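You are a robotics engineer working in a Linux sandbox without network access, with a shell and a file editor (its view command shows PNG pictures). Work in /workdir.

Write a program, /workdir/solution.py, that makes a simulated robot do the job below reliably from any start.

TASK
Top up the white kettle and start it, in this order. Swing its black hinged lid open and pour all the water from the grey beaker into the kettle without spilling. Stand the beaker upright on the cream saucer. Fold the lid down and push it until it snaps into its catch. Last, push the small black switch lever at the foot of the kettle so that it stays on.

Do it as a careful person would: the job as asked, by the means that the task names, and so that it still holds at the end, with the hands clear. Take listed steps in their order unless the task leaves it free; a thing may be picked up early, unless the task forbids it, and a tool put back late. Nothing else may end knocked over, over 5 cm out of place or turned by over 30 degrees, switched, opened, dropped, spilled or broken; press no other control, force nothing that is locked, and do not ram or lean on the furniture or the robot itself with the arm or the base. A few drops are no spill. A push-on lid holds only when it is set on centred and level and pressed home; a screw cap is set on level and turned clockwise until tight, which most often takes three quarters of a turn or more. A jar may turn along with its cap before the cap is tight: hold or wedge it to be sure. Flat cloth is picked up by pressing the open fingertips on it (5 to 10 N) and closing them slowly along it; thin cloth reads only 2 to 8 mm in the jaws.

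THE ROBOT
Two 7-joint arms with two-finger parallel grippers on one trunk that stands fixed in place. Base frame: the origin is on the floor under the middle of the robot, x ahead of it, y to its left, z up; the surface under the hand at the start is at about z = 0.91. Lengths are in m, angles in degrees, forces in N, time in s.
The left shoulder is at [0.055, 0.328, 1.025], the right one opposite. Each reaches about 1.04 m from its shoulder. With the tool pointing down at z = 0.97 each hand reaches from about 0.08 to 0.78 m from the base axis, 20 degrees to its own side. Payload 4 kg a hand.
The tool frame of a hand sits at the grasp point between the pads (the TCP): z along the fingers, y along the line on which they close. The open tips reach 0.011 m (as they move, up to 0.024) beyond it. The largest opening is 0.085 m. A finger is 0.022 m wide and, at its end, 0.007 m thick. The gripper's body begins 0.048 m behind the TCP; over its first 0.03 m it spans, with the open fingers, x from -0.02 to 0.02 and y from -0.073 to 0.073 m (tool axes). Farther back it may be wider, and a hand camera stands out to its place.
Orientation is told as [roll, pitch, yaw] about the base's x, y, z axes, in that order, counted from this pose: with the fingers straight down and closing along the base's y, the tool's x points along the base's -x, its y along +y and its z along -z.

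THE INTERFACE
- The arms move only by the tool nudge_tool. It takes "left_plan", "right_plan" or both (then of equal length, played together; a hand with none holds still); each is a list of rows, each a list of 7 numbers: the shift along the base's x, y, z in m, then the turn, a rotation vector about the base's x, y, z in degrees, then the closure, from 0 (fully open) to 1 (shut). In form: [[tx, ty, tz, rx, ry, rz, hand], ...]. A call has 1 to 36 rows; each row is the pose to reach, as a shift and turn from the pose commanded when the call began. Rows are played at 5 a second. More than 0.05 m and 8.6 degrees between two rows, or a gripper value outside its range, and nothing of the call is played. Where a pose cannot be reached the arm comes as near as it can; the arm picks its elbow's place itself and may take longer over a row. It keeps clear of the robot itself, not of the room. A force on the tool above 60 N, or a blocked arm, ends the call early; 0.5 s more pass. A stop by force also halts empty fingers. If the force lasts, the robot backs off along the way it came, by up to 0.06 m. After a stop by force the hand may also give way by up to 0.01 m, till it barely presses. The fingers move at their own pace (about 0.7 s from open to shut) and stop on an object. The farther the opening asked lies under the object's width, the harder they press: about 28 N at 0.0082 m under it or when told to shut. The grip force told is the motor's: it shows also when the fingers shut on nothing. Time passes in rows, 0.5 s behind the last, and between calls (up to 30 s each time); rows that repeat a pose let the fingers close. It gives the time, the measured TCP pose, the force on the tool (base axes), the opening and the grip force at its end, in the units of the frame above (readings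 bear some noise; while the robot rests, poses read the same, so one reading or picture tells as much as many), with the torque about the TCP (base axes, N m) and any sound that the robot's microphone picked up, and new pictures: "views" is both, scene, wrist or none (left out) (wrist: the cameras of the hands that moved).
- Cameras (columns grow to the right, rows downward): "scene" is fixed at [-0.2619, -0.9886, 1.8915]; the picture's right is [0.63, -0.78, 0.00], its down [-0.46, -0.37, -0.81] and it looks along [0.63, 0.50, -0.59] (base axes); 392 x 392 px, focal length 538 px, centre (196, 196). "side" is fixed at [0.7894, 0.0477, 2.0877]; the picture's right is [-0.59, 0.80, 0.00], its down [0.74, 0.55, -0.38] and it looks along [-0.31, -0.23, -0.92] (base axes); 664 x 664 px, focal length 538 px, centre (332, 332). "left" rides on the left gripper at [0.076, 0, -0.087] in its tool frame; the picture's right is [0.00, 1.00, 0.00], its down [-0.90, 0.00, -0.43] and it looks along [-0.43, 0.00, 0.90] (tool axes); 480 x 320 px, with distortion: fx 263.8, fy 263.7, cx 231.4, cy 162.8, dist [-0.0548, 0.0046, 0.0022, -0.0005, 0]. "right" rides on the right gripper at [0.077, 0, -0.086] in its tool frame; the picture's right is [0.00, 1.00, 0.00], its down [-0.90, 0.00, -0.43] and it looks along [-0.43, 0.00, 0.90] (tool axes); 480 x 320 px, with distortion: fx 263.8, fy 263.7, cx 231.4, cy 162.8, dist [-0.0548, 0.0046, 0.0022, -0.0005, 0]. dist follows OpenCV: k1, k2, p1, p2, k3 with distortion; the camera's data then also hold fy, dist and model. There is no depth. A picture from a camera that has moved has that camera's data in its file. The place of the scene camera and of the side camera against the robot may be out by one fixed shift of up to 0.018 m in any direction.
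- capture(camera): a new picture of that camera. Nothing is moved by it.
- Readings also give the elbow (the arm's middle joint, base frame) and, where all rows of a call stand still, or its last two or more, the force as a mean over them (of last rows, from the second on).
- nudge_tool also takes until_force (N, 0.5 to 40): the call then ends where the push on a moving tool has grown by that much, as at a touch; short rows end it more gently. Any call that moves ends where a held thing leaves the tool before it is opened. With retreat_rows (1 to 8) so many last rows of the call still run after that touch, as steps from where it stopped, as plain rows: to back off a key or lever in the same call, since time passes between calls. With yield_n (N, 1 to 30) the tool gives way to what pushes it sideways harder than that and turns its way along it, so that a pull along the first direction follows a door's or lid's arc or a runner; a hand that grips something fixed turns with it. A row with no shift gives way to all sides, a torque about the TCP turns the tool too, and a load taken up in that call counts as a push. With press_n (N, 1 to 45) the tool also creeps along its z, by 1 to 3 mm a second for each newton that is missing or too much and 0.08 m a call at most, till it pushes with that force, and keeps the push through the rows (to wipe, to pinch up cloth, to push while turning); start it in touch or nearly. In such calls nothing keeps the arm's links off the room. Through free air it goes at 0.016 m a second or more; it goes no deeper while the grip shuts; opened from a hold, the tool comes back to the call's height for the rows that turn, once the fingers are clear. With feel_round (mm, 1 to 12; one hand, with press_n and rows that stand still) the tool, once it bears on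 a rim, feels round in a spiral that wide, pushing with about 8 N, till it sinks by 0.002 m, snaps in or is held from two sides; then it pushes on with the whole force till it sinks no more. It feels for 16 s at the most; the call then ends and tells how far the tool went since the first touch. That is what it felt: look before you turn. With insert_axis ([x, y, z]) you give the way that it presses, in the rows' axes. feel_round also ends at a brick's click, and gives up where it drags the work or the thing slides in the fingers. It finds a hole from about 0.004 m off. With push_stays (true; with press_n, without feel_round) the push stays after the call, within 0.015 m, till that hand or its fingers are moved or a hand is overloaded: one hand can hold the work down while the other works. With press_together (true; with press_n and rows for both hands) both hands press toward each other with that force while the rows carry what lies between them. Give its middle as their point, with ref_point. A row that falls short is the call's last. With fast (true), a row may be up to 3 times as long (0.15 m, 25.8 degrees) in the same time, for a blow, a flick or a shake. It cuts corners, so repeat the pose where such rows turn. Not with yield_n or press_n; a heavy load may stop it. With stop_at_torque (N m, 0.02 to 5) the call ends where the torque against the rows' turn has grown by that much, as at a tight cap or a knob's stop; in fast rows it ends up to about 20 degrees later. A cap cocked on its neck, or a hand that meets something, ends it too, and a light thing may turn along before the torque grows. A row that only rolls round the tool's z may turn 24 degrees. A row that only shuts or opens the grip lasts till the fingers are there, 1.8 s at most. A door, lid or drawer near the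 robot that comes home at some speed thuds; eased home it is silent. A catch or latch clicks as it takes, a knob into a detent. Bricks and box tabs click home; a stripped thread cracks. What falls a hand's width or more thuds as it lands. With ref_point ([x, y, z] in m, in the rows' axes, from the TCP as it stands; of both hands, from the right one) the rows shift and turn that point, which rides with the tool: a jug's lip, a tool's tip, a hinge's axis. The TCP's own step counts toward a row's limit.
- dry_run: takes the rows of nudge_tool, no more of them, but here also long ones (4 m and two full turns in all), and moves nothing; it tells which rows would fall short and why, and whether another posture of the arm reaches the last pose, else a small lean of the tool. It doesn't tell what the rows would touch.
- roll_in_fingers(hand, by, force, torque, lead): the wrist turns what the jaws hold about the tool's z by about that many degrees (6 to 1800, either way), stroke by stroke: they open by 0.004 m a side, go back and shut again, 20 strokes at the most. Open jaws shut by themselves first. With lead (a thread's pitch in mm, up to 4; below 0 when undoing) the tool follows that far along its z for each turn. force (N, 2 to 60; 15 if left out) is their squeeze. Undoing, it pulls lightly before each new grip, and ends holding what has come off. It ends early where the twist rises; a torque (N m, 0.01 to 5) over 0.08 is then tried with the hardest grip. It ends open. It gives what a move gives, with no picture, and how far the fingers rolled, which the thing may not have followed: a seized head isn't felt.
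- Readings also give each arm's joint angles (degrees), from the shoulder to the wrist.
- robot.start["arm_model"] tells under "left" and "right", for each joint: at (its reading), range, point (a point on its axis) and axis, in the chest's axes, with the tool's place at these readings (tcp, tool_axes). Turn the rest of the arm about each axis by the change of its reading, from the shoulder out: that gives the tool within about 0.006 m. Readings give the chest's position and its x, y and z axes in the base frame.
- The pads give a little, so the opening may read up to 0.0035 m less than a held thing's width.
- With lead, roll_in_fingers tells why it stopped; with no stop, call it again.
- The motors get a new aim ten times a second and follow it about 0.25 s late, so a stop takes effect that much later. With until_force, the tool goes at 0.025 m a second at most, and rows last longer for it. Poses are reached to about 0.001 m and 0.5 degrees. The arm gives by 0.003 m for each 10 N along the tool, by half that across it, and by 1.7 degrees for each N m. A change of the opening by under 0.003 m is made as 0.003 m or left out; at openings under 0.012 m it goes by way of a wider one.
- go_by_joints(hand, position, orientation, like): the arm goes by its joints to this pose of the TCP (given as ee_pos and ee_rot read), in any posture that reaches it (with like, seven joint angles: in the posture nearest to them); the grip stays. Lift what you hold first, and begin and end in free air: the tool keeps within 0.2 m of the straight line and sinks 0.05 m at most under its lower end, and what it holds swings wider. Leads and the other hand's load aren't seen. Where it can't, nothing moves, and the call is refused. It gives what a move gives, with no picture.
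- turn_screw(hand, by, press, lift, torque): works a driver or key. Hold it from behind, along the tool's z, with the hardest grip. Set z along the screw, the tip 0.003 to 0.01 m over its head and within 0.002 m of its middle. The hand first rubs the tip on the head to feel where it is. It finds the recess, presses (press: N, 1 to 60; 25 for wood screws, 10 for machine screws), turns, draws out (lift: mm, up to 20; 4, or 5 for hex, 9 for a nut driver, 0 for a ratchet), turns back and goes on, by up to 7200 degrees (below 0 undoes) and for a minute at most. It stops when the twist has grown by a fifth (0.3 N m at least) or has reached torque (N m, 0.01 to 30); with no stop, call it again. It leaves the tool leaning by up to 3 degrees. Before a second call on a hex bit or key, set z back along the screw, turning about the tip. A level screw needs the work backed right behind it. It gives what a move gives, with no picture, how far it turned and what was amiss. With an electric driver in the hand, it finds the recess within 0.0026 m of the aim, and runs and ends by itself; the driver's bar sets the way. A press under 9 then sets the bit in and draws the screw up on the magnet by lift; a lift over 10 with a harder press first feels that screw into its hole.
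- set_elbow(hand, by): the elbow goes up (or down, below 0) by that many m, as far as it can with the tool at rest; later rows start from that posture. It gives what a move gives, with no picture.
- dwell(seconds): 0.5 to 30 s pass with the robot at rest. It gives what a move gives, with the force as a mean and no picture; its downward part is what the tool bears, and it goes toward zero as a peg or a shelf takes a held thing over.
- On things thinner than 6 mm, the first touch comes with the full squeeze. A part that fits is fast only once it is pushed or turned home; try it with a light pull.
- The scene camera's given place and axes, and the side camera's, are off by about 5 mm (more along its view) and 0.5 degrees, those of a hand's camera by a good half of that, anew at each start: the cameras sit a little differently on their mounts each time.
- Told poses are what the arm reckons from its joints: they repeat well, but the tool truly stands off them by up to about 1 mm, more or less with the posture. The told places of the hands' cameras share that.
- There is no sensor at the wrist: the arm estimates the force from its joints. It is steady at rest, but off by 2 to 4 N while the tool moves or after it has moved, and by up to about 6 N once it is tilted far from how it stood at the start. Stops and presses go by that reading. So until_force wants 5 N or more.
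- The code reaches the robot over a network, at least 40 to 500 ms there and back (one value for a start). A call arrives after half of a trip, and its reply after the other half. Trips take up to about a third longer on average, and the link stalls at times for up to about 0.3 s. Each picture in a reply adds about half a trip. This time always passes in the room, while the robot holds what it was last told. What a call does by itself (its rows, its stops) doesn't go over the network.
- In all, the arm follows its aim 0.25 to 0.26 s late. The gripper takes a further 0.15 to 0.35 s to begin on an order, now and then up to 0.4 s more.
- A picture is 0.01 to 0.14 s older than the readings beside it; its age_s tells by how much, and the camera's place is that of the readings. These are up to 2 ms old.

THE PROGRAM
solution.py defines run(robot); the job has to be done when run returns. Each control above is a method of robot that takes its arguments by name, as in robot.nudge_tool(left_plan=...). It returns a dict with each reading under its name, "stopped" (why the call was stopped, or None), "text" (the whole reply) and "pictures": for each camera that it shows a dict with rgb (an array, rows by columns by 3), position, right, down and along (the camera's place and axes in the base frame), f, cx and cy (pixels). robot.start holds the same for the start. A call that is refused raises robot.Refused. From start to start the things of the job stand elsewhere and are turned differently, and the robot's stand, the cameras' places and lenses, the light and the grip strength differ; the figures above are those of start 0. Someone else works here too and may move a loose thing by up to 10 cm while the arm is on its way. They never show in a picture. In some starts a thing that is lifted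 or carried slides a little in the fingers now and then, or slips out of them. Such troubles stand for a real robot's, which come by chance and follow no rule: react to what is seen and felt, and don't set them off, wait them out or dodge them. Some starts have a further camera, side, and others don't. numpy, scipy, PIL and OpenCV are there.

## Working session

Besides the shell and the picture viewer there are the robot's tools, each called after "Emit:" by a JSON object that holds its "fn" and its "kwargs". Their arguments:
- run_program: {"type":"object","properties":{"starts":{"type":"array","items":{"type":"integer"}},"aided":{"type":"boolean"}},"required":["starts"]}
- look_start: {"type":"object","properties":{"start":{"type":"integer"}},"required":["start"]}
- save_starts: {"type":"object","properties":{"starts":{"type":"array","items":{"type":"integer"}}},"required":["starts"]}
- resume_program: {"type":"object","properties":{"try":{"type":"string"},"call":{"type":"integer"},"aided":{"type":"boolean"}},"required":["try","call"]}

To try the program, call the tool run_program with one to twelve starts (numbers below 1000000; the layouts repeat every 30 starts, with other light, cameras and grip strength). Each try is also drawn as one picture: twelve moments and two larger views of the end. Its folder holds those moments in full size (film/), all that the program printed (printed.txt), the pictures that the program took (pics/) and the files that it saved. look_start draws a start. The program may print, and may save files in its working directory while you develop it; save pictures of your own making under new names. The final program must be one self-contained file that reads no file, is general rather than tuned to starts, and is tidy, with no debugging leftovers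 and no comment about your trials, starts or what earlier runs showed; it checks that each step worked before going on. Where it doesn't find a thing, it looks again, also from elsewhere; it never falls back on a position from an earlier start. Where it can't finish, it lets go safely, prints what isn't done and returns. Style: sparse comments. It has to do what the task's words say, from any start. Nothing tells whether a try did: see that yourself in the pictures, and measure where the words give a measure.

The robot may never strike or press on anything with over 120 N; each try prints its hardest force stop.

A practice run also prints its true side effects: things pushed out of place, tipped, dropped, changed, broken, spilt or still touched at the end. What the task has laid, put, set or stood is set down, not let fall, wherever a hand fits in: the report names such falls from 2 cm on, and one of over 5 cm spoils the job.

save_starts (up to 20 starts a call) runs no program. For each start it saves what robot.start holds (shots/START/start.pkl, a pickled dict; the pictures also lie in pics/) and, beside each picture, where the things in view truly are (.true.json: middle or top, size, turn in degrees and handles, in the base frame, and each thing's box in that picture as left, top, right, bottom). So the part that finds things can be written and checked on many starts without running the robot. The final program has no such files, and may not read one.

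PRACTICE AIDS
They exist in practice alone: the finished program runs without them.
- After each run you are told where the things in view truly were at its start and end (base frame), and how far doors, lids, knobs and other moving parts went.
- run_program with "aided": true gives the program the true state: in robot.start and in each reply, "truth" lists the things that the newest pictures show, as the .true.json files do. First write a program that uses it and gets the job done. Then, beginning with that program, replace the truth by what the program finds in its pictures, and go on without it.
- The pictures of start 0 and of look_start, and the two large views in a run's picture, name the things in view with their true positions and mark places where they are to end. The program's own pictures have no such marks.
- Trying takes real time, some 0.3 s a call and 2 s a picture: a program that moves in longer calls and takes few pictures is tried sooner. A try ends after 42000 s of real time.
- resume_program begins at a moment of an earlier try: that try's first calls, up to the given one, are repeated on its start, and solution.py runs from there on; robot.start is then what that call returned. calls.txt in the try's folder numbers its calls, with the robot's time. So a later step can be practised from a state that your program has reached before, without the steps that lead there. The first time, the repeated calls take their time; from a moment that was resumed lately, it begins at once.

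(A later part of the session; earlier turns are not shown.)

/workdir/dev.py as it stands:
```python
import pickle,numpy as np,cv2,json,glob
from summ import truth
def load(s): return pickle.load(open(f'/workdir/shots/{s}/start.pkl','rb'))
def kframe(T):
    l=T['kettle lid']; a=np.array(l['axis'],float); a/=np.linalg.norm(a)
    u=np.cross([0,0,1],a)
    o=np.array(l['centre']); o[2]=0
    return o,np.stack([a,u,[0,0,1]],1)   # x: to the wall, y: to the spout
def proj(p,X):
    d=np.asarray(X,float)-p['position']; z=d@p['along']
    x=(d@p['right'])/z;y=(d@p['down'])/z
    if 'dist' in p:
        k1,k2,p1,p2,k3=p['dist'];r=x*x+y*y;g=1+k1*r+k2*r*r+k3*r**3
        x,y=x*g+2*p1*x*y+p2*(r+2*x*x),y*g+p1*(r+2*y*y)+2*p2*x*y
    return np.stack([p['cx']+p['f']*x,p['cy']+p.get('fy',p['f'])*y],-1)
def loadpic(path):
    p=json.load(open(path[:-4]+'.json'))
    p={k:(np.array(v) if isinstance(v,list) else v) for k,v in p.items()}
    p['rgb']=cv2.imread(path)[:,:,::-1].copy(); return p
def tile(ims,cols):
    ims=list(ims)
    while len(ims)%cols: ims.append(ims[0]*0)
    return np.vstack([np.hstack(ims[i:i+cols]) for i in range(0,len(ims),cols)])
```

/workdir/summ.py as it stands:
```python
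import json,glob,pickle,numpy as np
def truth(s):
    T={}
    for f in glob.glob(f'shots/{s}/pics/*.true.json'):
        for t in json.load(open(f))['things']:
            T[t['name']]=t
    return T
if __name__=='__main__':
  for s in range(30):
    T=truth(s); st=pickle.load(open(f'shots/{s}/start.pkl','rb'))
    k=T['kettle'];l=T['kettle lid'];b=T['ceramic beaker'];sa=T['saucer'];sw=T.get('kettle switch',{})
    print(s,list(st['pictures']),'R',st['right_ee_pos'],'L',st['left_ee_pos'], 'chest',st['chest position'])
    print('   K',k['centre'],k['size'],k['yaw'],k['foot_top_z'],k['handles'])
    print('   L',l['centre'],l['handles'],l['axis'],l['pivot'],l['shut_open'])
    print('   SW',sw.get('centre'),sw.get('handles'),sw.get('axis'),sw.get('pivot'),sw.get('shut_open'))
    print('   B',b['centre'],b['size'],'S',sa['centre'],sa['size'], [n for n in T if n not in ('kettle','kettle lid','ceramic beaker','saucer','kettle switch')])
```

View /workdir/v/a.png

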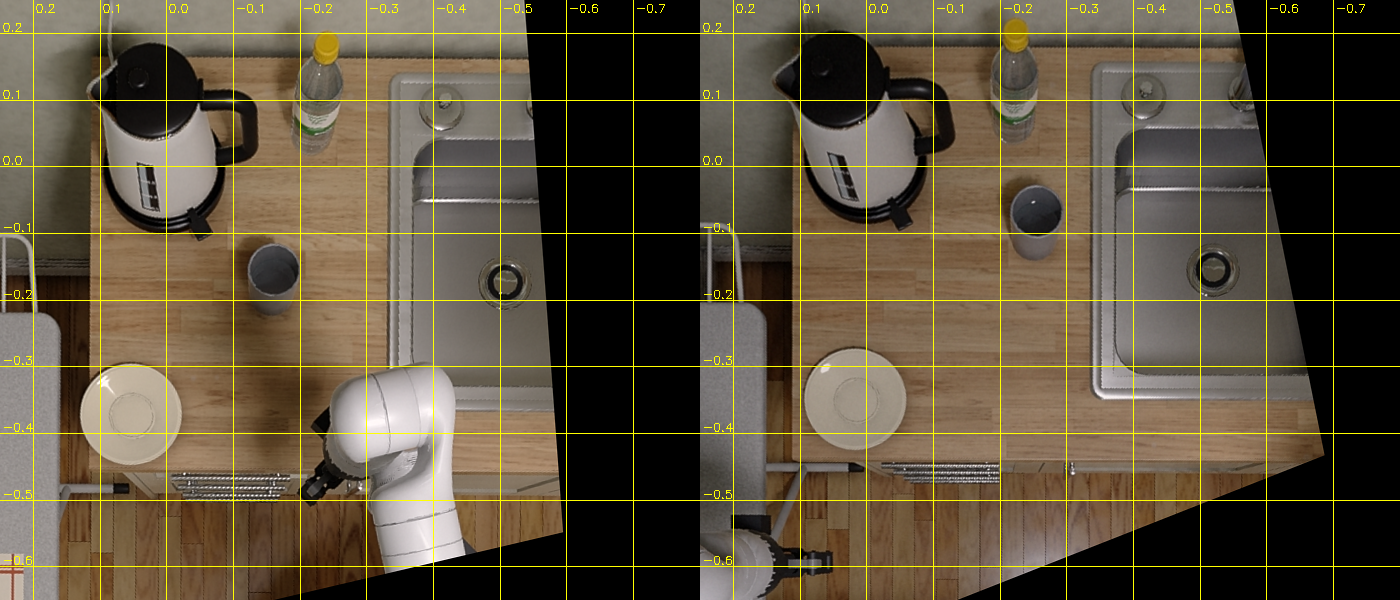

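View /workdir/v/b.png

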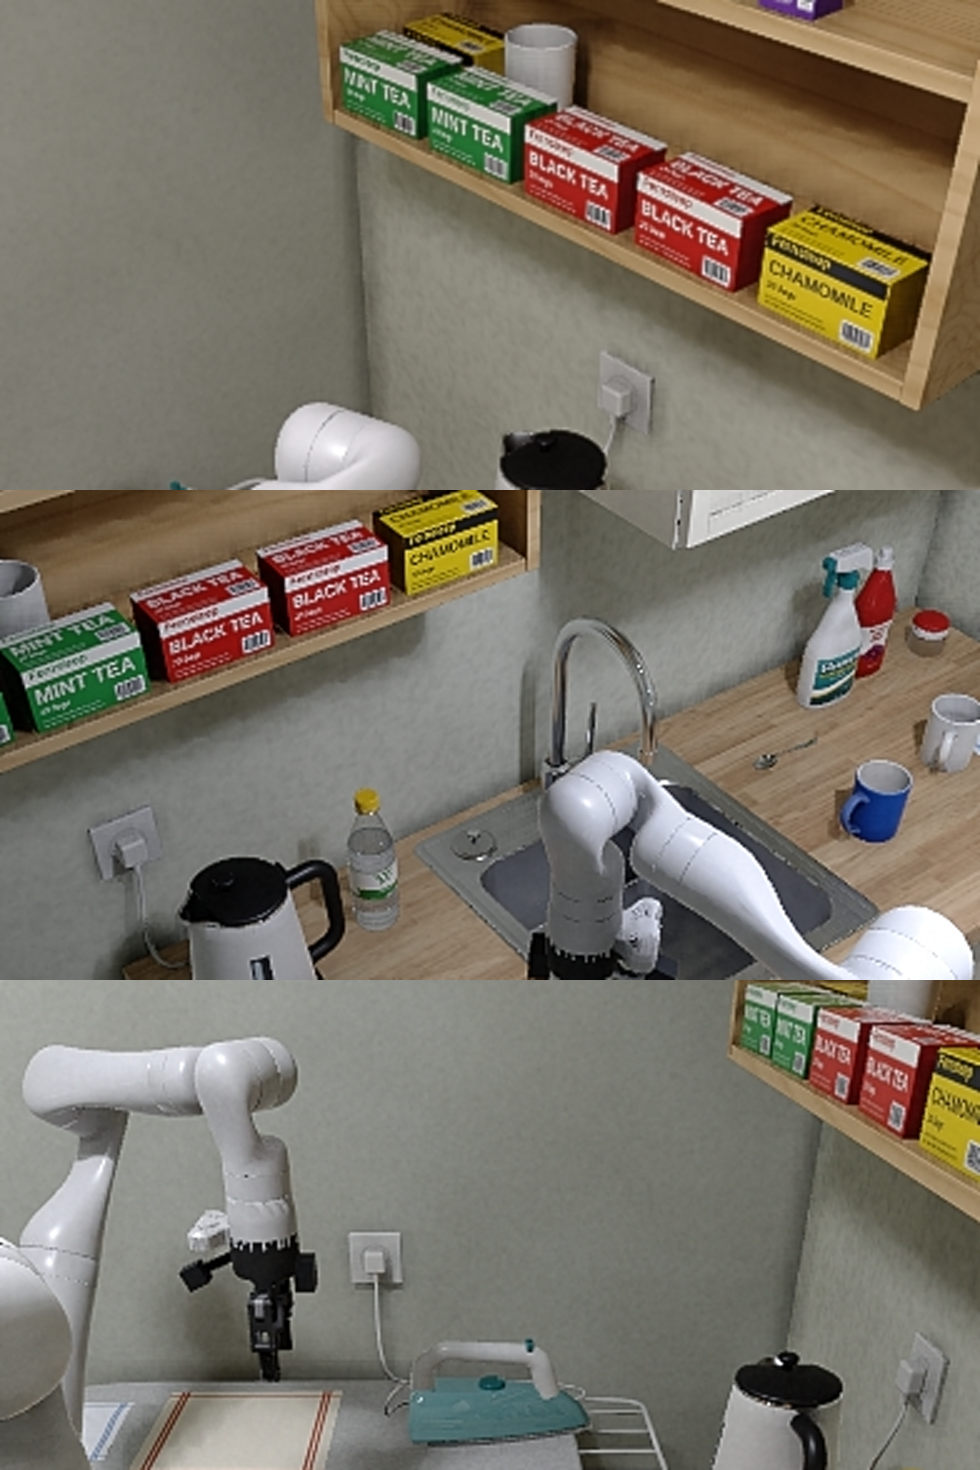

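```bash
cd /workdir; cat >> dev.py <<'E'
def ray(p,uv):
    uv=np.array(uv,float)
    if 'dist' in p:
        K=np.array([[p['f'],0,p['cx']],[0,p['fy'],p['cy']],[0,0,1]])
        x,y=cv2.undistortPoints(uv.reshape(1,1,2),K,np.array(p['dist']))[0,0]
    else: x,y=(uv[0]-p['cx'])/p['f'],(uv[1]-p['cy'])/p['f']
    d=p['along']+x*p['right']+y*p['down']; return np.array(p['position']),d/np.linalg.norm(d)
def tri(rays):
    A=np.zeros((3,3));b=np.zeros(3)
    for o,d in rays:
        M=np.eye(3)-np.outer(d,d);A+=M;b+=M@o
    X=np.linalg.solve(A,b)
    return X,[float(np.linalg.norm(np.cross(X-o,d)).round(4)) for o,d in rays]
E
python3 -c "
from dev import *
def r(s,c,uv):
    o,R=kframe(truth(s));a,d=ray(load(s)['pictures'][c],uv);return (a-o)@R,d@R
print(tri([r(25,'scene',(919/2.5,408/2.5)),r(28,'scene',(539/2.5,77/2.5))]))
print(tri([r(25,'scene',(326/2.5,122/2.5)),r(20,'scene',(729/2.5,78/2.5))]))
print('bottle cap',tri([r(25,'scene',(297,214)),r(28,'scene',(367/2.5,305/2.5)),r(20,'scene',(365,200))]))
print('tap top',tri([r(20,'scene',(380,245)),r(28,'scene',(590/2.5,130/2.5))]))
"
cat > lib0.py <<'E'
import numpy as np, cv2, pickle
from scipy.spatial.transform import Rotation as Rot
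DOWN=np.diag([-1.,1,-1]); UP=np.array([0,0,1.])
def unit(v): v=np.asarray(v,float); return v/np.linalg.norm(v)
def rv(axis,deg): return Rot.from_rotvec(unit(axis)*np.radians(deg)).as_matrix()
def aim(yaw,pitch,roll=0):
    return rv(UP,yaw)@rv([0,1,0],pitch-90)@DOWN@rv(UP,roll)
class Arm:
    def __init__(s,robot,side):
        s.robot=robot;s.side=side;s.r=robot.start;s.hand=0.;s.sync()
    def pose(s):
        return np.array(s.r[s.side+'_ee_pos']),Rot.from_euler('xyz',s.r[s.side+'_ee_rot'],degrees=True).as_matrix()@DOWN
    def sync(s): s.p,s.R=s.pose()
    def say(s,tag=''):
        r=s.r;k=s.side+'_';p,R=s.pose()
        print(tag,'t',r['clock'],'p',r[k+'ee_pos'],'err',((p-s.p)*1000).round(1),round(np.degrees(Rot.from_matrix(R@s.R.T).magnitude()),1),'F',r[k+'contact_force'],'T',r[k+'ft_torque'],'w',r[k+'grip_width'],r[k+'finger_force'],'q',r[k+'joint angles'],'stop',r['stopped'])
    def play(s,poses,hand=None,**kw):
        if hand is not None: s.hand=hand
        for i in range(0,len(poses),36):
            ch=poses[i:i+36]
            rows=[[*map(float,p-s.p),*map(float,Rot.from_matrix(R@s.R.T).as_rotvec(degrees=True)),s.hand] for p,R in ch]
            s.r=s.robot.nudge_tool(**{s.side+'_plan':rows},**kw)
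            if s.r['stopped']: s.sync(); return False
            s.p,s.R=ch[-1]
        return True
    def line(s,p,R=None,v=0.035,w=7,hold=0):
        R=s.R if R is None else R; p=np.array(p,float)
        d=Rot.from_matrix(R@s.R.T).as_rotvec()
        n=int(max(np.linalg.norm(p-s.p)/v,np.degrees(np.linalg.norm(d))/w))+1
        P=[(s.p+(p-s.p)*k/n,Rot.from_rotvec(d*k/n).as_matrix()@s.R) for k in range(1,n+1)]
        return P+[P[-1]]*hold
    def go(s,p,R=None,v=0.035,w=7,hold=0,hand=None,**kw): return s.play(s.line(p,R,v,w,hold),hand,**kw)
    def look(s,cam=None): return s.robot.capture(camera=cam or s.side)['pictures'][cam or s.side]
def things(r): return {t['name']:t for t in r['truth']}
E
cat > e1.py <<'E'
def run(robot):
    print(robot.start.keys()); print(str(robot.start['truth'])[:300])
    T=things(robot.start)
    a=Arm(robot,'right')
    K=np.array(T['kettle lid']['centre']);w=unit(T['kettle lid']['axis']);u=np.cross(UP,w)
    yw=np.degrees(np.arctan2(w[1],w[0]))
    a.go(a.p+[0,0,0.1]);a.say()
    print(a.r['text'])
    for back,z,dy,pitch in [(0.2,1.26,20,70),(0.12,1.2,20,50),(0.06,1.2,20,50),(0.09,1.15,0,35),(0.09,1.15,50,35),(0.2,1.05,30,50)]:
        R=aim(yw+dy,pitch); d=rv(UP,yw+dy)[:,0]
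        p=K-d*back;p[2]=z
        a.go(p,R,hold=2,views='wrist');a.say();print(a.r['text'][-300:])
    r=robot.capture(camera='side');print(r['text'])
    print(robot.dry_run(right_plan=[[0.6,0,0,0,0,0,0]])['text'])
E
cat lib0.py e1.py > solution.py
```

```text
(array([-0.03000745, -0.41731063,  1.42987254]), [0.0043, 0.0043])
(array([-2.09231057e-04,  3.89378275e-01,  1.41785354e+00]), [0.0033, 0.0033])
bottle cap (array([ 0.06166707, -0.2197318 ,  1.12988331]), [0.0058, 0.0033, 0.0053])
tap top (array([-0.02665405, -0.53474185,  1.26749028]), [0.0445, 0.0445])
```

Emit:
{"fn": "run_program", "kwargs": {"starts": [0], "aided": true}}

```text
start 0: the program ran to its end; ended at 15 s after 9 calls; force stops 0; side effects: none; picture: runs/003_start0/film.png
truly, at the start (base frame, m): kettle lid middle [0.796, -0.492, 1.125], turned to -0.0 degrees (shut 0.0, open 82.0); ceramic beaker middle [0.395, -0.364, 0.958], turned -43.0 degrees; kettle middle [0.775, -0.512, 1.024], turned -135.0 degrees; saucer middle [0.581, -0.307, 0.92], turned -72.0 degrees; kettle switch middle [0.69, -0.46, 0.948], turned to 0.0 degrees (shut 0.0, open 14.0); handkerchief middle [0.349, 0.467, 0.88], its own corners [[0.355, 0.331, 0.88], [0.483, 0.468, 0.88], [0.345, 0.596, 0.881], [0.218, 0.459, 0.881]], 100% lying open; linen napkin middle [0.548, 0.265, 0.88], its own corners [[0.548, 0.067, 0.88], [0.746, 0.265, 0.88], [0.548, 0.463, 0.88], [0.35, 0.265, 0.88]], 100% lying open; ironing board middle [0.562, 0.251, 0.439], turned 135.0 degrees; top drawer middle [0.589, -0.423, 0.78], slid to 0.0 (shut 0.0, open 0.475)
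truly, at the end (base frame, m): kettle lid middle [0.796, -0.492, 1.125], turned to -0.0 degrees (shut 0.0, open 82.0); ceramic beaker middle [0.395, -0.364, 0.958], turned -43.0 degrees; kettle middle [0.775, -0.512, 1.024], turned -135.0 degrees; saucer middle [0.581, -0.307, 0.92], turned -72.0 degrees; kettle switch middle [0.69, -0.46, 0.948], turned to 0.0 degrees (shut 0.0, open 14.0); kettle base middle [0.798, -0.489, 0.921], turned -135.0 degrees; water bottle middle [0.686, -0.686, 1.016], turned -135.0 degrees; lid middle [0.686, -0.686, 1.12], turned -135.0 degrees; top drawer middle [0.589, -0.423, 0.78], slid to 0.0 (shut 0.0, open 0.475); handkerchief middle [0.349, 0.467, 0.88], its own corners [[0.355, 0.331, 0.88], [0.483, 0.468, 0.88], [0.345, 0.596, 0.881], [0.218, 0.459, 0.881]], 100% lying open; linen napkin middle [0.548, 0.265, 0.88], its own corners [[0.548, 0.067, 0.88], [0.746, 0.265, 0.88], [0.548, 0.463, 0.88], [0.35, 0.265, 0.88]], 100% lying open; kettle cord middle [0.929, -0.557, 0.961]; kettle plug middle [0.967, -0.571, 1.1], turned -135.0 degrees; ironing board middle [0.562, 0.251, 0.439], turned 135.0 degrees; second drawer middle [0.589, -0.423, 0.637], slid to 0.0 (shut 0.0, open 0.475); plug middle [0.577, -0.853, 0.926], turned -135.0 degrees
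truly, parts that move: kettle lid turns from 0 (shut) to 82 (open) degrees: -0 at the start, -0 to -0 on the way, -0 at the end; kettle switch turns from 0 (shut) to 14 (open) degrees: 0 at the start, 0 to 0 on the way, 0 at the end; top drawer slides from 0 (shut) to 475 (open) mm: 0 at the start, 0 to 0 on the way, 0 at the end; second drawer slides from 0 (shut) to 475 (open) mm: 0 at the start, 0 to 0 on the way, 0 at the end
7, -1.0] T [-0.16, -0.09, 0.13] w 0.0853 0.0 q [-146.4, -48.0, -73.8, 67.6, -68.6, 79.6, -158.0] stop None
right_finger_force: 0.0
right_joint angles: [-146.4, -48.0, -73.8, 67.6, -68.6, 79.6, -158.0]
right_elbow: [0.318, -0.146, 1.3021]
right joints allow a turn about the tool's z of: [20.0, -360.0]
chest position: [0.0002, -0.0002, 1.0247]
chest axes: [[1.0, 0.0, 0.0], [0.0, 1.0, 0.0], [0.0, 0.0, 1.0]]
 t 7.5 p [0.7419, -0.4668, 1.2004] err [ 0.3 -0.2  0.4] 0.1 F [0.5, 0.5, -0.6] T [-0.22, 0.09, 0.02] w 0.0853 0.0 q [-157.5, -50.1, -79.7, 54.2, -71.7, 80.9, -163.6] stop None
right_finger_force: 0.0
right_joint angles: [-157.5, -50.1, -79.7, 54.2, -71.7, 80.9, -163.6]
right_elbow: [0.3582, -0.1949, 1.29]
right joints allow a turn about the tool's z of: [10.0, -360.0]
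chest position: [0.0002, -0.0002, 1.0247]
chest axes: [[1.0, 0.0, 0.0], [0.0, 1.0, 0.0], [0.0, 0.0, 1.0]]
 t 9.4 p [0.7337, -0.4339, 1.1575] err [ 1.3 -5.5  7.5] 4.0 F [-1.2, 2.2, -0.6] T [-0.32, -0.25, 0.06] w 0.0853 0.1 q [-145.8, -73.8, -49.7, 73.2, -87.7, 80.0, -175.6] stop None
approached as far as the arm can: row 4 (row 4: joint 7 at its end (1 is at the shoulder); short by 0.009 m and 4.0 degrees)
right joints allow a turn about the tool's z of: [0.0, -350.0]
chest position: [0.0002, -0.0002, 1.0247]
chest axes: [[1.0, 0.0001, 0.0], [-0.0001, 1.0, 0.0], [0.0, 0.0, 1.0]]
 t 12.1 p [0.7076, -0.5056, 1.1573] err [ 1.3 -5.8  7.3] 4.1 F [-0.7, 1.4, -0.8] T [-0.07, -0.18, 0.01] w 0.0853 0.0 q [-167.8, -56.8, -73.6, 81.6, -111.6, 99.1, -105.4] stop None

right_finger_force: 0.0
right_joint angles: [-167.8, -56.8, -73.6, 81.6, -111.6, 99.1, -105.4]
right_elbow: [0.405, -0.245, 1.25]
right joints allow a turn about the tool's z of: [70.0, -290.0]
chest position: [0.0002, -0.0002, 1.0247]
chest axes: [[1.0, 0.0, 0.0], [0.0, 1.0, 0.0], [0.0, 0.0, 1.0]]
 t 14.3 p [0.6042, -0.4464, 1.0571] err [ 1.4 -6.2  7.1] 3.9 F [-0.9, 0.3, -0.8] T [-0.03, -0.1, 0.1] w 0.0853 0.0 q [-146.4, -63.4, -61.8, 102.9, -91.5, 92.9, -116.9] stop None
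ight_finger_force: 0.0
right_joint angles: [-146.4, -63.4, -61.8, 102.9, -91.5, 92.9, -116.9]
right_elbow: [0.37, -0.1131, 1.2081]
right joints allow a turn about the tool's z of: [50.0, -290.0]
chest position: [0.0002, -0.0002, 1.0247]
chest axes: [[1.0, 0.0, 0.0], [0.0, 1.0, 0.0], [0.0, 0.0, 1.0]]
taken
right hand would fall short: row 1 (row 1: joint 1 at its end (1 is at the shoulder); short by 0.306 m and 0.0 degrees; no clear posture reaches the last pose from here)
```

```bash
cd /workdir; ls runs/003_start0 runs/003_start0/*/; head -c 2500 runs/003_start0/printed.txt; cat runs/003_start0/calls.txt | cut -c1-200; python3 -c "
from dev import *
fs=sorted(glob.glob('runs/003_start0/pics/*right.png'))[-6:]
ims=[cv2.resize((255*(cv2.imread(f)[::-1,::-1]/255.)**0.7).astype(np.uint8),None,fx=1.35,fy=1.35,interpolation=cv2.INTER_CUBIC) for f in fs]
cv2.imwrite('v/a.png',tile(ims,3))"
```

```text
runs/003_start0:
calls.txt
film
film.png
pics
printed.txt
solution.py

runs/003_start0/film/:
00_0s.png
01_0s.png
02_6s.png
03_6s.png
04_6s.png
05_6s.png
06_12s.png
07_12s.png
08_12s.png
09_12s.png
10_15s.png
11_15s.png

runs/003_start0/pics/:
000_left.json
000_left.png
000_right.json
000_right.png
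000_scene.json
000_scene.png
000_side.json
000_side.png
002_right.json
002_right.png
003_right.json
003_right.png
005_right.json
005_right.png
006_right.json
006_right.png
007_right.json
007_right.png
009_right.json
009_right.png
010_side.json
010_side.png
dict_keys(['stopped', 'text', 'clock', 'left_ee_pos', 'left_ee_rot', 'left_contact_force', 'left_ft_torque', 'left_grip_width', 'left_finger_force', 'left_joint angles', 'left_elbow', 'right_ee_pos', 'right_ee_rot', 'right_contact_force', 'right_ft_torque', 'right_grip_width', 'right_finger_force', 'right_joint angles', 'right_elbow', 'chest position', 'chest axes', 'truth', 'pictures', 'arm_model'])
[{'name': 'kettle lid', 'centre': [0.796, -0.492, 1.125], 'handles': [[0.807, -0.48, 1.148]], 'moves': 'turns', 'axis': [0.71, -0.71, 0.0], 'pivot': [0.754, -0.533, 1.125], 'now': -0.0, 'shut_open': [0.0, 82.0]}, {'name': 'ceramic beaker', 'centre': [0.395, -0.364, 0.958], 'size': [0.074, 0.072, 0.0
 t 1.2 p [0.3741, -0.3354, 1.2289] err [ 0.6 -0.2 -0.1] 0.2 F [1.5, 0.7, -1.9] T [-0.14, 0.28, 0.09] w 0.0853 0.0 q [-116.7, -15.8, -85.6, 69.4, -17.0, 110.9, -154.9] stop None
clock: 1.2
left_ee_pos: [0.3737, 0.3351, 1.129]
left_ee_rot: [0.0, -0.1, 0.0]
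left_contact_force: [0.0, 0.3, 0.0]
left_ft_torque: [-0.05, -0.04, 0.05]
left_grip_width: 0.0853
left_finger_force: 0.2
left_joint angles: [-106.3, -14.3, -83.7, 89.9, -14.2, 91.6, -157.5]
left_elbow: [0.0801, 0.2211, 1.4309]
right_ee_pos: [0.3741, -0.3354, 1.2289]
right_ee_rot: [0.0, -0.1, 0.1]
right_contact_force: [1.5, 0.7, -1.9]
right_ft_torque: [-0.14, 0.28, 0.09]
right_grip_width: 0.0853
right_finger_force: 0.0
right_joint angles: [-116.7, -15.8, -85.6, 69.4, -17.0, 110.9, -154.9]
right_elbow: [0.1039, -0.217, 1.428]
right joints allow a turn about the tool's z of: [30.0, -340.0]
chest position: [0.0002, -0.0002, 1.0247]
chest axes: [[1.0, 0.0, 0.0], [0.0, 1.0, 0.0], [0.0, 0.0, 1.0]]
 t 4.1 p [0.6149, -0.4078, 1.2596] err [ 0.2 -0.3 -0.4] 0.2 F [-1.5, 1.1, -0.9] T [-0.3, -0.08, 0.14] w 0.0853 0.0 q [-162.9, -37.3, -93.1, 35.1, -53.5, 109.4, -175.3] stop None
ight_finger_force: 0.0
right_joint angles: [-162.9, -37.3, -93.1, 35.1, -53.5, 109.4, -175.3]
right_elbow: [0.3049, -0.242, 1.3561]
right joints allow a turn about the tool's z of: [0.0, -360.0]
chest position: [0.0002, -0.0002, 1.0247]
chest axes: [[1.0, 0.0, 0.0], [0.0, 1.0, 0.0], [0.0, 0.0, 1.0]]
 t 5.9 p [0.6868, -0.4417, 1.2002] err [-0.4 -0.4  0.2] 0.1 F [-0.6, 0.7, -1.0] T [-0.16, -0.09, 0.13] w 0.0853 0.0 q [-146.4, -48.0, -73.8, 67.6, -68.6, 79.6, -158.0] stop None
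right_finger_force: 0.0
right_joint angles: [-146.4, -48.0, -73.8, 67.6, -68.6, 79.6, -158.0]
right_elbow: [0.318, -0.146, 1.3021]
right joints allow a turn about the tool's z of: [20.1 1.2 s nudge_tool
2 4.1 s nudge_tool
3 5.9 s nudge_tool
4 7.5 s nudge_tool
5 9.4 s nudge_tool
6 12.1 s nudge_tool
7 14.3 s nudge_tool
8 14.6 s capture
9 14.8 s dry_run
```

View /workdir/v/a.png

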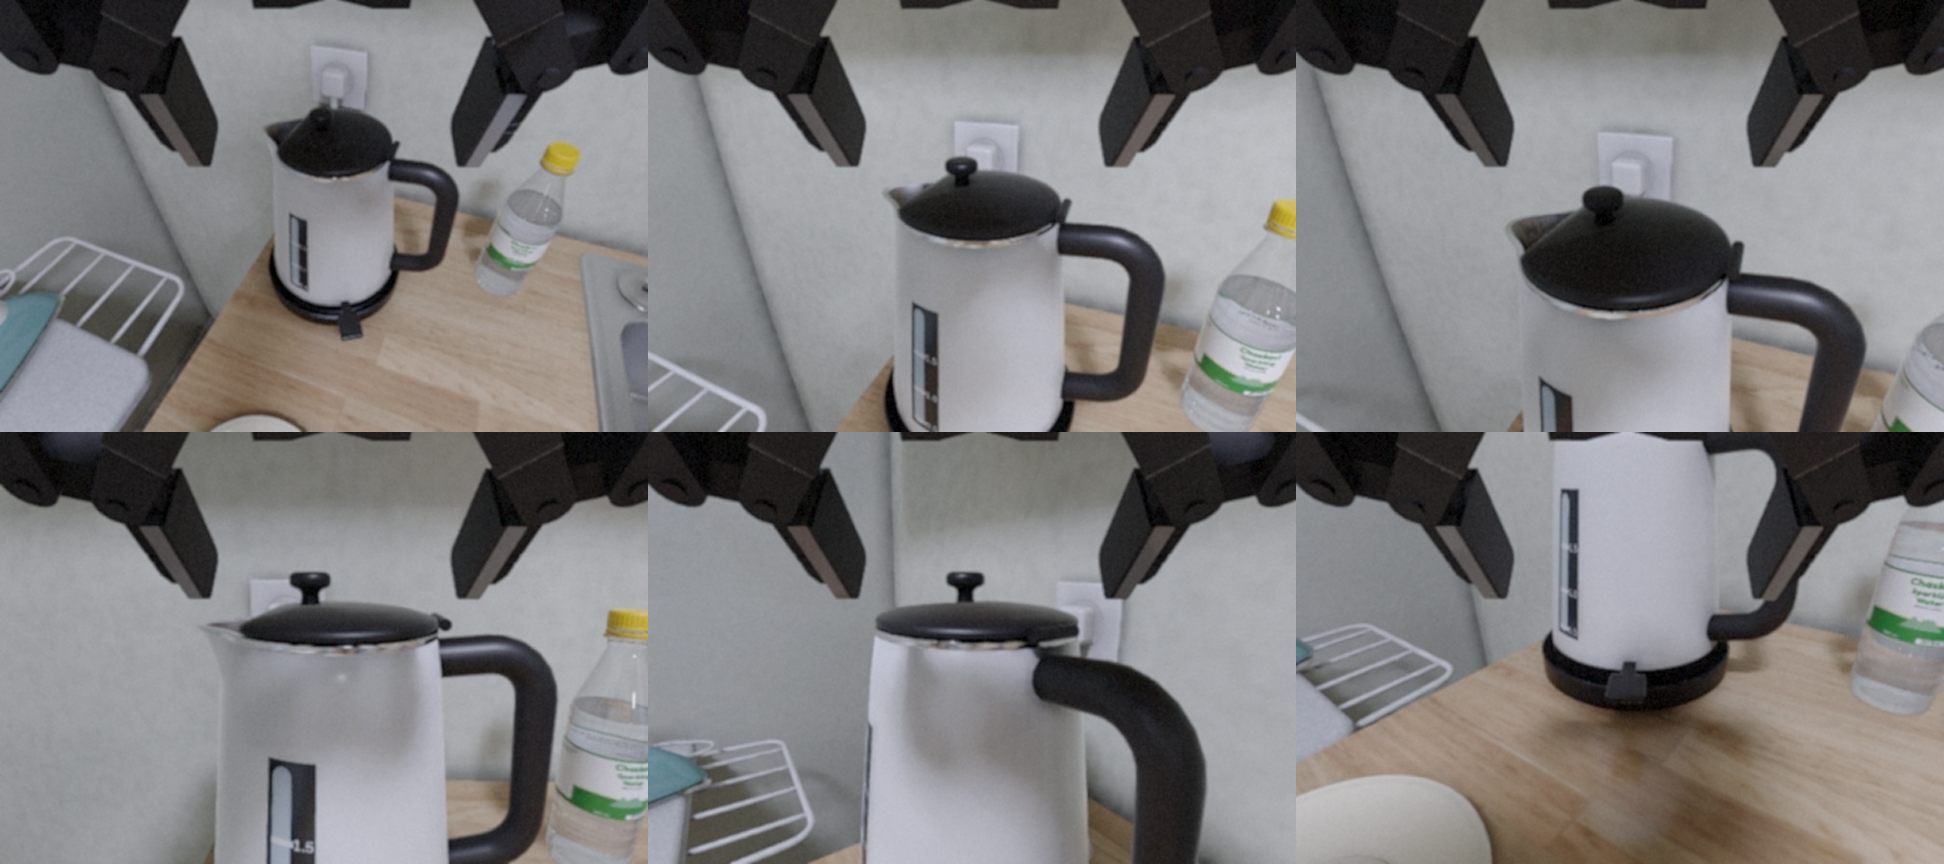

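View /workdir/runs/003_start0/film.png

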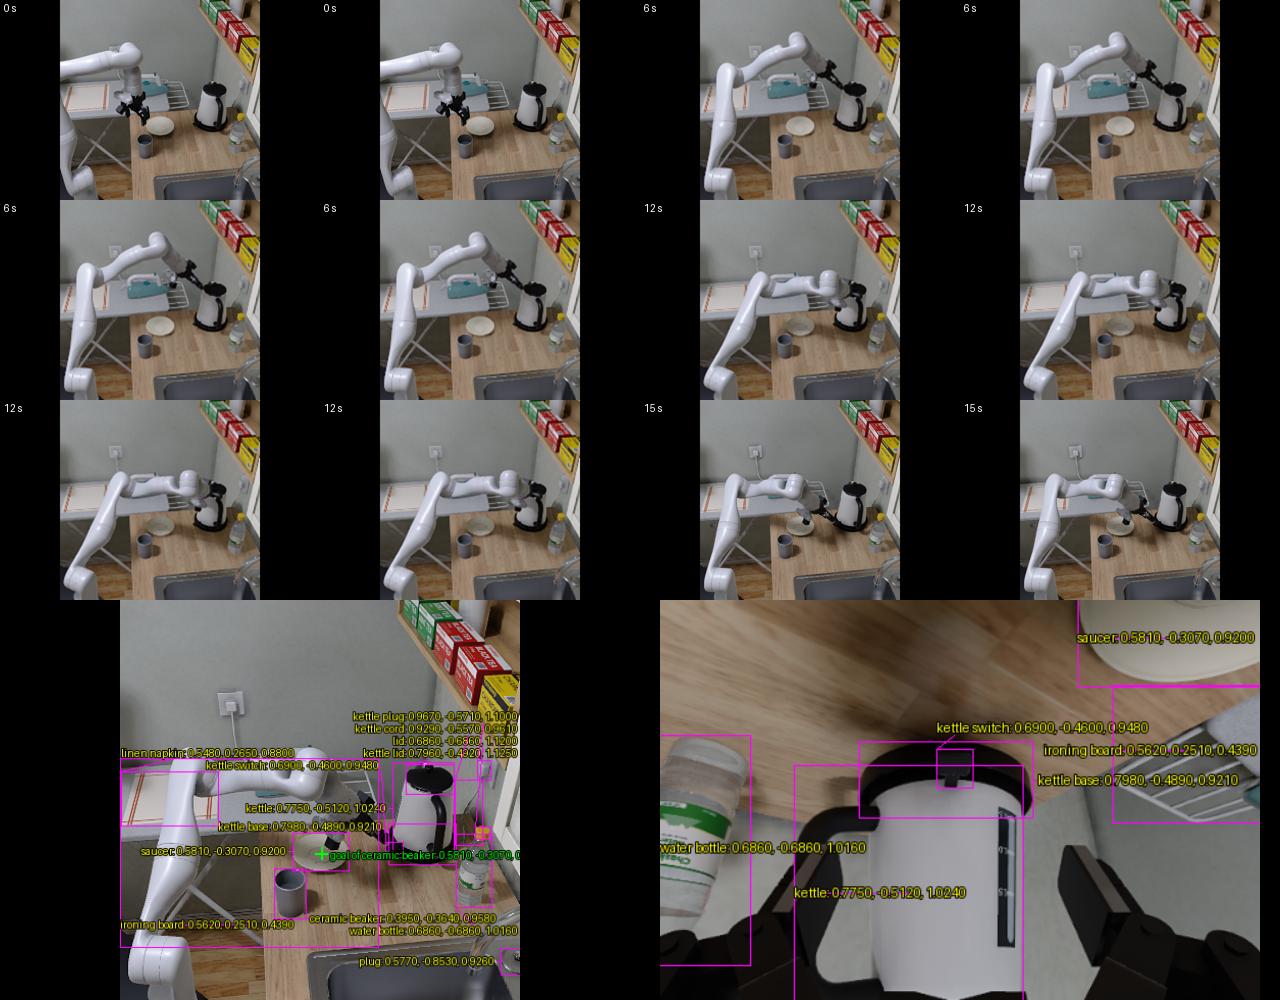

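```bash
cd /workdir; cat >> dev.py <<'E'
def rect(p,o,ex,ey,xr,yr,sc=4000,step=0.01,gam=0.55):
    xs=np.arange(xr[0],xr[1],1/sc); ys=np.arange(yr[1],yr[0],-1/sc)
    X=np.asarray(o)+xs[None,:,None]*np.asarray(ex)+ys[:,None,None]*np.asarray(ey)
    uv=proj(p,X).astype(np.float32)
    im=cv2.remap(p['rgb'][:,:,::-1],uv[...,0],uv[...,1],cv2.INTER_CUBIC)
    im=(255*(im/255.)**gam).astype(np.uint8); ov=im.copy()
    for k in range(int(np.ceil(xr[0]/step)),int(xr[1]/step)+1):
        c=int(round((k*step-xr[0])*sc)); cv2.line(ov,(c,0),(c,im.shape[0]),(0,255,255),1)
        if k%2==0: cv2.putText(im,f'{k*step*1000:.0f}',(c-10,12),0,0.4,(0,0,255),1)
    for k in range(int(np.ceil(yr[0]/step)),int(yr[1]/step)+1):
        r=int(round((yr[1]-k*step)*sc)); cv2.line(ov,(0,r),(im.shape[1],r),(0,255,255),1)
        if k%2==0: cv2.putText(im,f'{k*step*1000:.0f}',(2,r+4),0,0.4,(0,0,255),1)
    return cv2.addWeighted(im,0.75,ov,0.25,0)
E
python3 -c "
from dev import *
o=np.array([0.7955,-0.4915,0]);w=np.array([1,-1,0])/2**.5;u=np.array([1,1,0])/2**.5;Z=np.array([0,0,1.])
a=rect(loadpic('runs/003_start0/pics/006_right.png'),o,u,Z,(-0.15,0.1),(1.03,1.17))
p=load(2)['pictures']['side'];b=rect(p,o+Z*1.125,u,w,(-0.15,0.1),(-0.07,0.07))
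p=loadpic('runs/003_start0/pics/009_right.png')
r=-w*.866-u*.5;t=np.cross(Z,r)
c=rect(p,o,t,Z,(-0.125,0.125),(0.89,1.03))
p=loadpic('runs/003_start0/pics/002_right.png')
d=rect(p,o+Z*0.952,t,r,(-0.125,0.125),(0.0,0.14))
f=lambda i:cv2.resize(i,(1000,560))
cv2.imwrite('v/a.png',tile([f(a),f(b),f(c),f(d)],2))"
```

```text
(no output)
```

View /workdir/v/a.png

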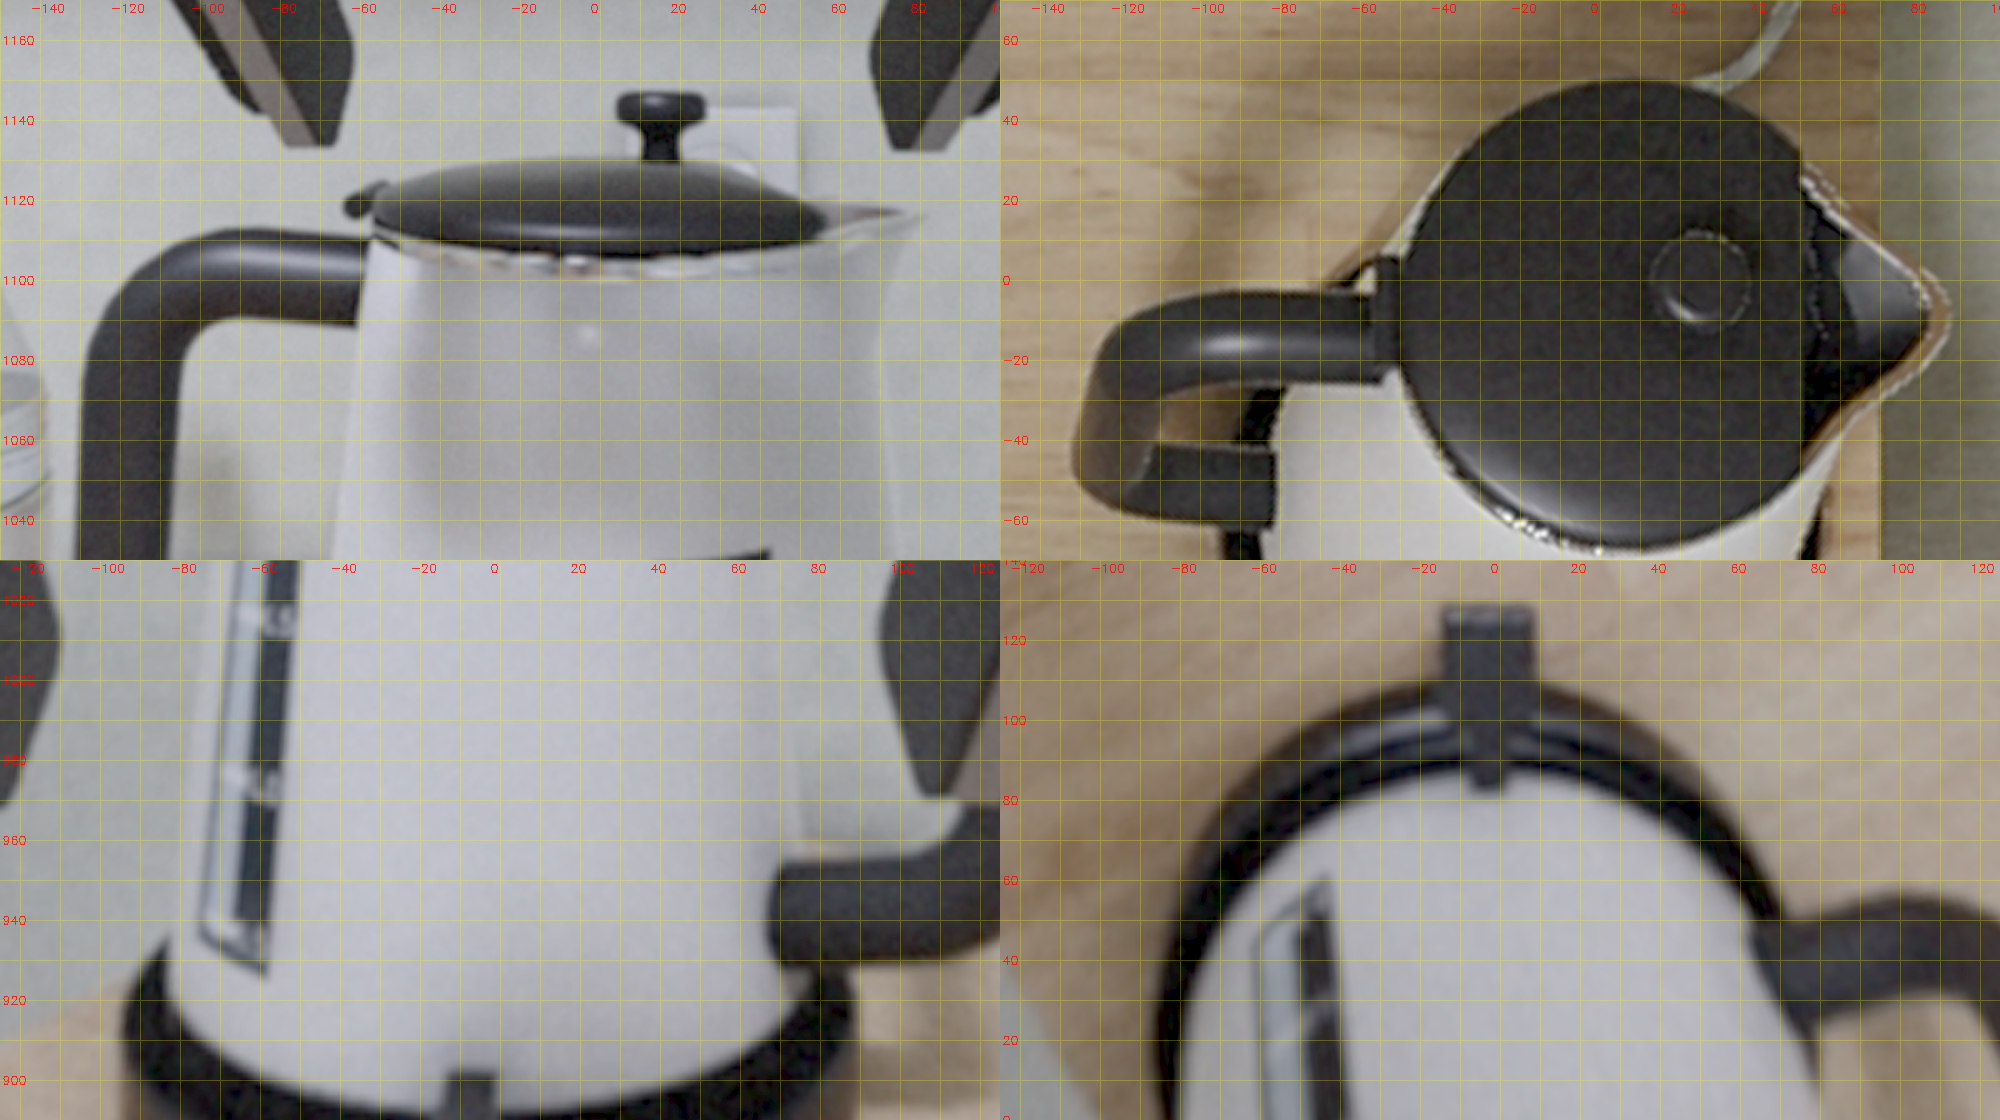

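```bash
cd /workdir; cat > kin0.py <<'E'
import numpy as np,pickle
from lib0 import *
class Kin:
    def __init__(s,st,side):
        m=st['arm_model'][side];s.at=np.radians(m['at']);s.rng=np.radians(m['range'])
        c=np.array(st['chest position']);s.pt=np.array(m['point'])+c;s.ax=np.array([unit(a) for a in m['axis']])
        s.tcp=np.array(m['tcp'])+c;s.R=Rot.from_matrix(np.array(m['tool_axes']).T).as_matrix()
    def fk(s,q):
        R=np.eye(3);t=np.zeros(3);P=[];A=[]
        for i in range(7):
            P.append(R@s.pt[i]+t);A.append(R@s.ax[i])
            Ri=Rot.from_rotvec(s.ax[i]*(q[i]-s.at[i])).as_matrix()
            t=t+R@(s.pt[i]-Ri@s.pt[i]);R=R@Ri
        p=R@s.tcp+t;P=np.array(P);A=np.array(A)
        return p,R@s.R,np.vstack([np.cross(A,p-P).T,A.T]),P
    def step(s,q,p,R,W=np.ones(7)):
        for _ in range(4):
            p0,R0,J,_=s.fk(q);e=np.r_[p-p0,Rot.from_matrix(R@R0.T).as_rotvec()]
            q=q+W*(J.T@np.linalg.solve((J*W)@J.T+1e-6*np.eye(6),e))
        return q
E
cat > e2.py <<'E'
def run(robot):
    T=things(robot.start)
    a=Arm(robot,'right');log=[]
    K=np.array(T['kettle lid']['centre']);w=unit(T['kettle lid']['axis']);u=np.cross(UP,w)
    yw=np.degrees(np.arctan2(w[1],w[0]))
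    def go(p,R,n=1):
        P=a.line(p,R);k=max(1,len(P)//n)
        for i in range(0,len(P),k):
            q0=a.r['right_joint angles'];p0=(a.p,a.R)
            a.play(P[i:i+k]);log.append((q0,p0,P[i:i+k],a.r['right_joint angles'],a.pose(),a.r['clock']))
            if 'approached' in a.r['text']: print([l for l in a.r['text'].split('\n') if 'approached' in l]);a.sync();return
    def hold(n):
        q0=a.r['right_joint angles'];P=[(a.p,a.R)]*n
        a.play(P);log.append((q0,(a.p,a.R),P,a.r['right_joint angles'],a.pose(),a.r['clock']))
    hold(10)
    go([0.45,-0.35,1.2],aim(30,70));hold(10)
    go([0.5,-0.35,1.15],aim(45,30),3);hold(10)
    go([0.38,-0.38,1.12],aim(70,30),2);hold(10)
    go([0.65,-0.4,1.22],aim(-20,30),3);hold(10)
    go([0.65,-0.4,1.24],aim(-20,10,100),3);hold(10)
    go([0.6,-0.3,1.2],aim(10,50,180),3);hold(10)
    go([0.5,-0.3,1.15],aim(-40,70,180),3);hold(10)
    go([0.65,-0.35,1.15],aim(0,40,180),1);hold(10)
    a.r=robot.set_elbow(hand='right',by=-0.08);print(a.r['text'][-500:]);hold(10)
    go([0.55,-0.35,1.15],aim(0,50,180),1);hold(10)
    t=a.r['clock'];a.r=robot.go_by_joints(hand='right',position=[0.5,-0.3,1.2],orientation=[0,-40,20],like=[0,40,0,70,0,30,0]);print(t,a.r['text']);a.sync();hold(10)
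    go([0.65,-0.35,1.15],aim(0,40,0),1);hold(10)
    pickle.dump(log,open('log.pkl','wb'))
E
cat lib0.py e2.py > solution.py
```

```text
(no output)
```

Emit:
{"fn": "run_program", "kwargs": {"starts": [0], "aided": true}}

```text
start 0: the program ran to its end; ended at 77 s after 36 calls; force stops 0; side effects: none; picture: runs/004_start0/film.png
truly, at the start (base frame, m): kettle lid middle [0.796, -0.492, 1.125], turned to -0.0 degrees (shut 0.0, open 82.0); ceramic beaker middle [0.395, -0.364, 0.958], turned -43.0 degrees; kettle middle [0.775, -0.512, 1.024], turned -135.0 degrees; saucer middle [0.581, -0.307, 0.92], turned -72.0 degrees; kettle switch middle [0.69, -0.46, 0.948], turned to 0.0 degrees (shut 0.0, open 14.0); handkerchief middle [0.349, 0.467, 0.88], its own corners [[0.355, 0.331, 0.88], [0.483, 0.468, 0.88], [0.345, 0.596, 0.881], [0.218, 0.459, 0.881]], 100% lying open; linen napkin middle [0.548, 0.265, 0.88], its own corners [[0.548, 0.067, 0.88], [0.746, 0.265, 0.88], [0.548, 0.463, 0.88], [0.35, 0.265, 0.88]], 100% lying open; ironing board middle [0.562, 0.251, 0.439], turned 135.0 degrees; top drawer middle [0.589, -0.423, 0.78], slid to 0.0 (shut 0.0, open 0.475)
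truly, at the end (base frame, m): kettle lid middle [0.796, -0.492, 1.125], turned to -0.0 degrees (shut 0.0, open 82.0); ceramic beaker middle [0.395, -0.364, 0.958], turned -43.0 degrees; kettle middle [0.775, -0.512, 1.024], turned -135.0 degrees; saucer middle [0.581, -0.307, 0.92], turned -72.0 degrees; kettle switch middle [0.69, -0.46, 0.948], turned to 0.0 degrees (shut 0.0, open 14.0); handkerchief middle [0.349, 0.467, 0.88], its own corners [[0.355, 0.331, 0.88], [0.483, 0.468, 0.88], [0.345, 0.596, 0.881], [0.218, 0.459, 0.881]], 100% lying open; kettle base middle [0.798, -0.489, 0.921], turned -135.0 degrees; linen napkin middle [0.548, 0.265, 0.88], its own corners [[0.548, 0.067, 0.88], [0.746, 0.265, 0.88], [0.548, 0.463, 0.88], [0.35, 0.265, 0.88]], 100% lying open; lid middle [0.686, -0.686, 1.12], turned -135.0 degrees; water bottle middle [0.686, -0.686, 1.016], turned -135.0 degrees; ironing board middle [0.562, 0.251, 0.439], turned 135.0 degrees; top drawer middle [0.589, -0.423, 0.78], slid to 0.0 (shut 0.0, open 0.475); kettle plug middle [0.967, -0.571, 1.1], turned -135.0 degrees; tea box middle [0.791, -0.516, 1.473], turned -135.0 degrees; kettle cord middle [0.929, -0.557, 0.961]; tea box middle [0.89, -0.417, 1.473], turned -134.0 degrees
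truly, parts that move: kettle lid turns from 0 (shut) to 82 (open) degrees: -0 at the start, -0 to -0 on the way, -0 at the end; kettle switch turns from 0 (shut) to 14 (open) degrees: 0 at the start, 0 to 0 on the way, 0 at the end; top drawer slides from 0 (shut) to 475 (open) mm: 0 at the start, 0 to 0 on the way, 0 at the end
['right hand out of reach, approached as far as the arm can: row 2 (row 2: joint 1, 3, 5 at its end (1 is at the shoulder); short by 0.006 m and 4.0 degrees)']
['right hand out of reach, approached as far as the arm can: row 2 (row 2: joint 7 at its end (1 is at the shoulder); short by 0.012 m and 6.0 degrees)']
['right hand out of reach, approached as far as the arm can: row 2 (row 2: joint 1, 3, 5, 7 at its end (1 is at the shoulder); short by 0.019 m and 4.0 degrees)']
809, 0.2209, 1.4309]
right_ee_pos: [0.6199, -0.3311, 1.1786]
right_ee_rot: [11.8, 44.2, -168.9]
right_contact_force: [0.3, 0.8, -1.5]
right_ft_torque: [-0.12, -0.07, 0.13]
right_grip_width: 0.0853
right_finger_force: 0.0
right_joint angles: [-168.5, -4.4, -166.8, 94.6, -176.5, -35.8, -174.4]
right_elbow: [0.09, -0.3061, 1.4441]
right hand out of reach, approached as far as the arm can: row 1
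chest position: [0.0002, -0.0002, 1.0247]
chest axes: [[1.0, 0.0, 0.0], [0.0, 1.0, 0.0], [0.0, 0.0, 1.0]]
['right hand out of reach, approached as far as the arm can: row 1 (row 1: joint 1, 3, 5, 7 at its end (1 is at the shoulder); short by 0.009 m and 3.0 degrees)']
61.1 clock: 69.3
left_ee_pos: [0.3736, 0.3352, 1.129]
left_ee_rot: [0.0, 0.0, 0.0]
left_contact_force: [0.3, 0.6, -0.2]
left_ft_torque: [-0.09, 0.12, 0.08]
left_grip_width: 0.0853
left_finger_force: 0.0
left_joint angles: [-106.4, -14.4, -83.6, 89.9, -14.3, 91.7, -157.4]
left_elbow: [0.0809, 0.2209, 1.4309]
right_ee_pos: [0.4998, -0.3001, 1.2004]
right_ee_rot: [0.2, -40.0, 20.1]
right_contact_force: [-0.4, 0.0, -0.7]
right_ft_torque: [0.0, 0.04, 0.09]
right_grip_width: 0.0853
right_finger_force: 0.0
right_joint angles: [-70.4, -11.7, -47.1, 97.6, -38.8, 62.9, -128.6]
right_elbow: [0.0231, -0.248, 1.436]
chest position: [0.0002, -0.0002, 1.0247]
chest axes: [[1.0, 0.0, 0.0], [0.0, 1.0, 0.0], [0.0, 0.0, 1.0]]
```

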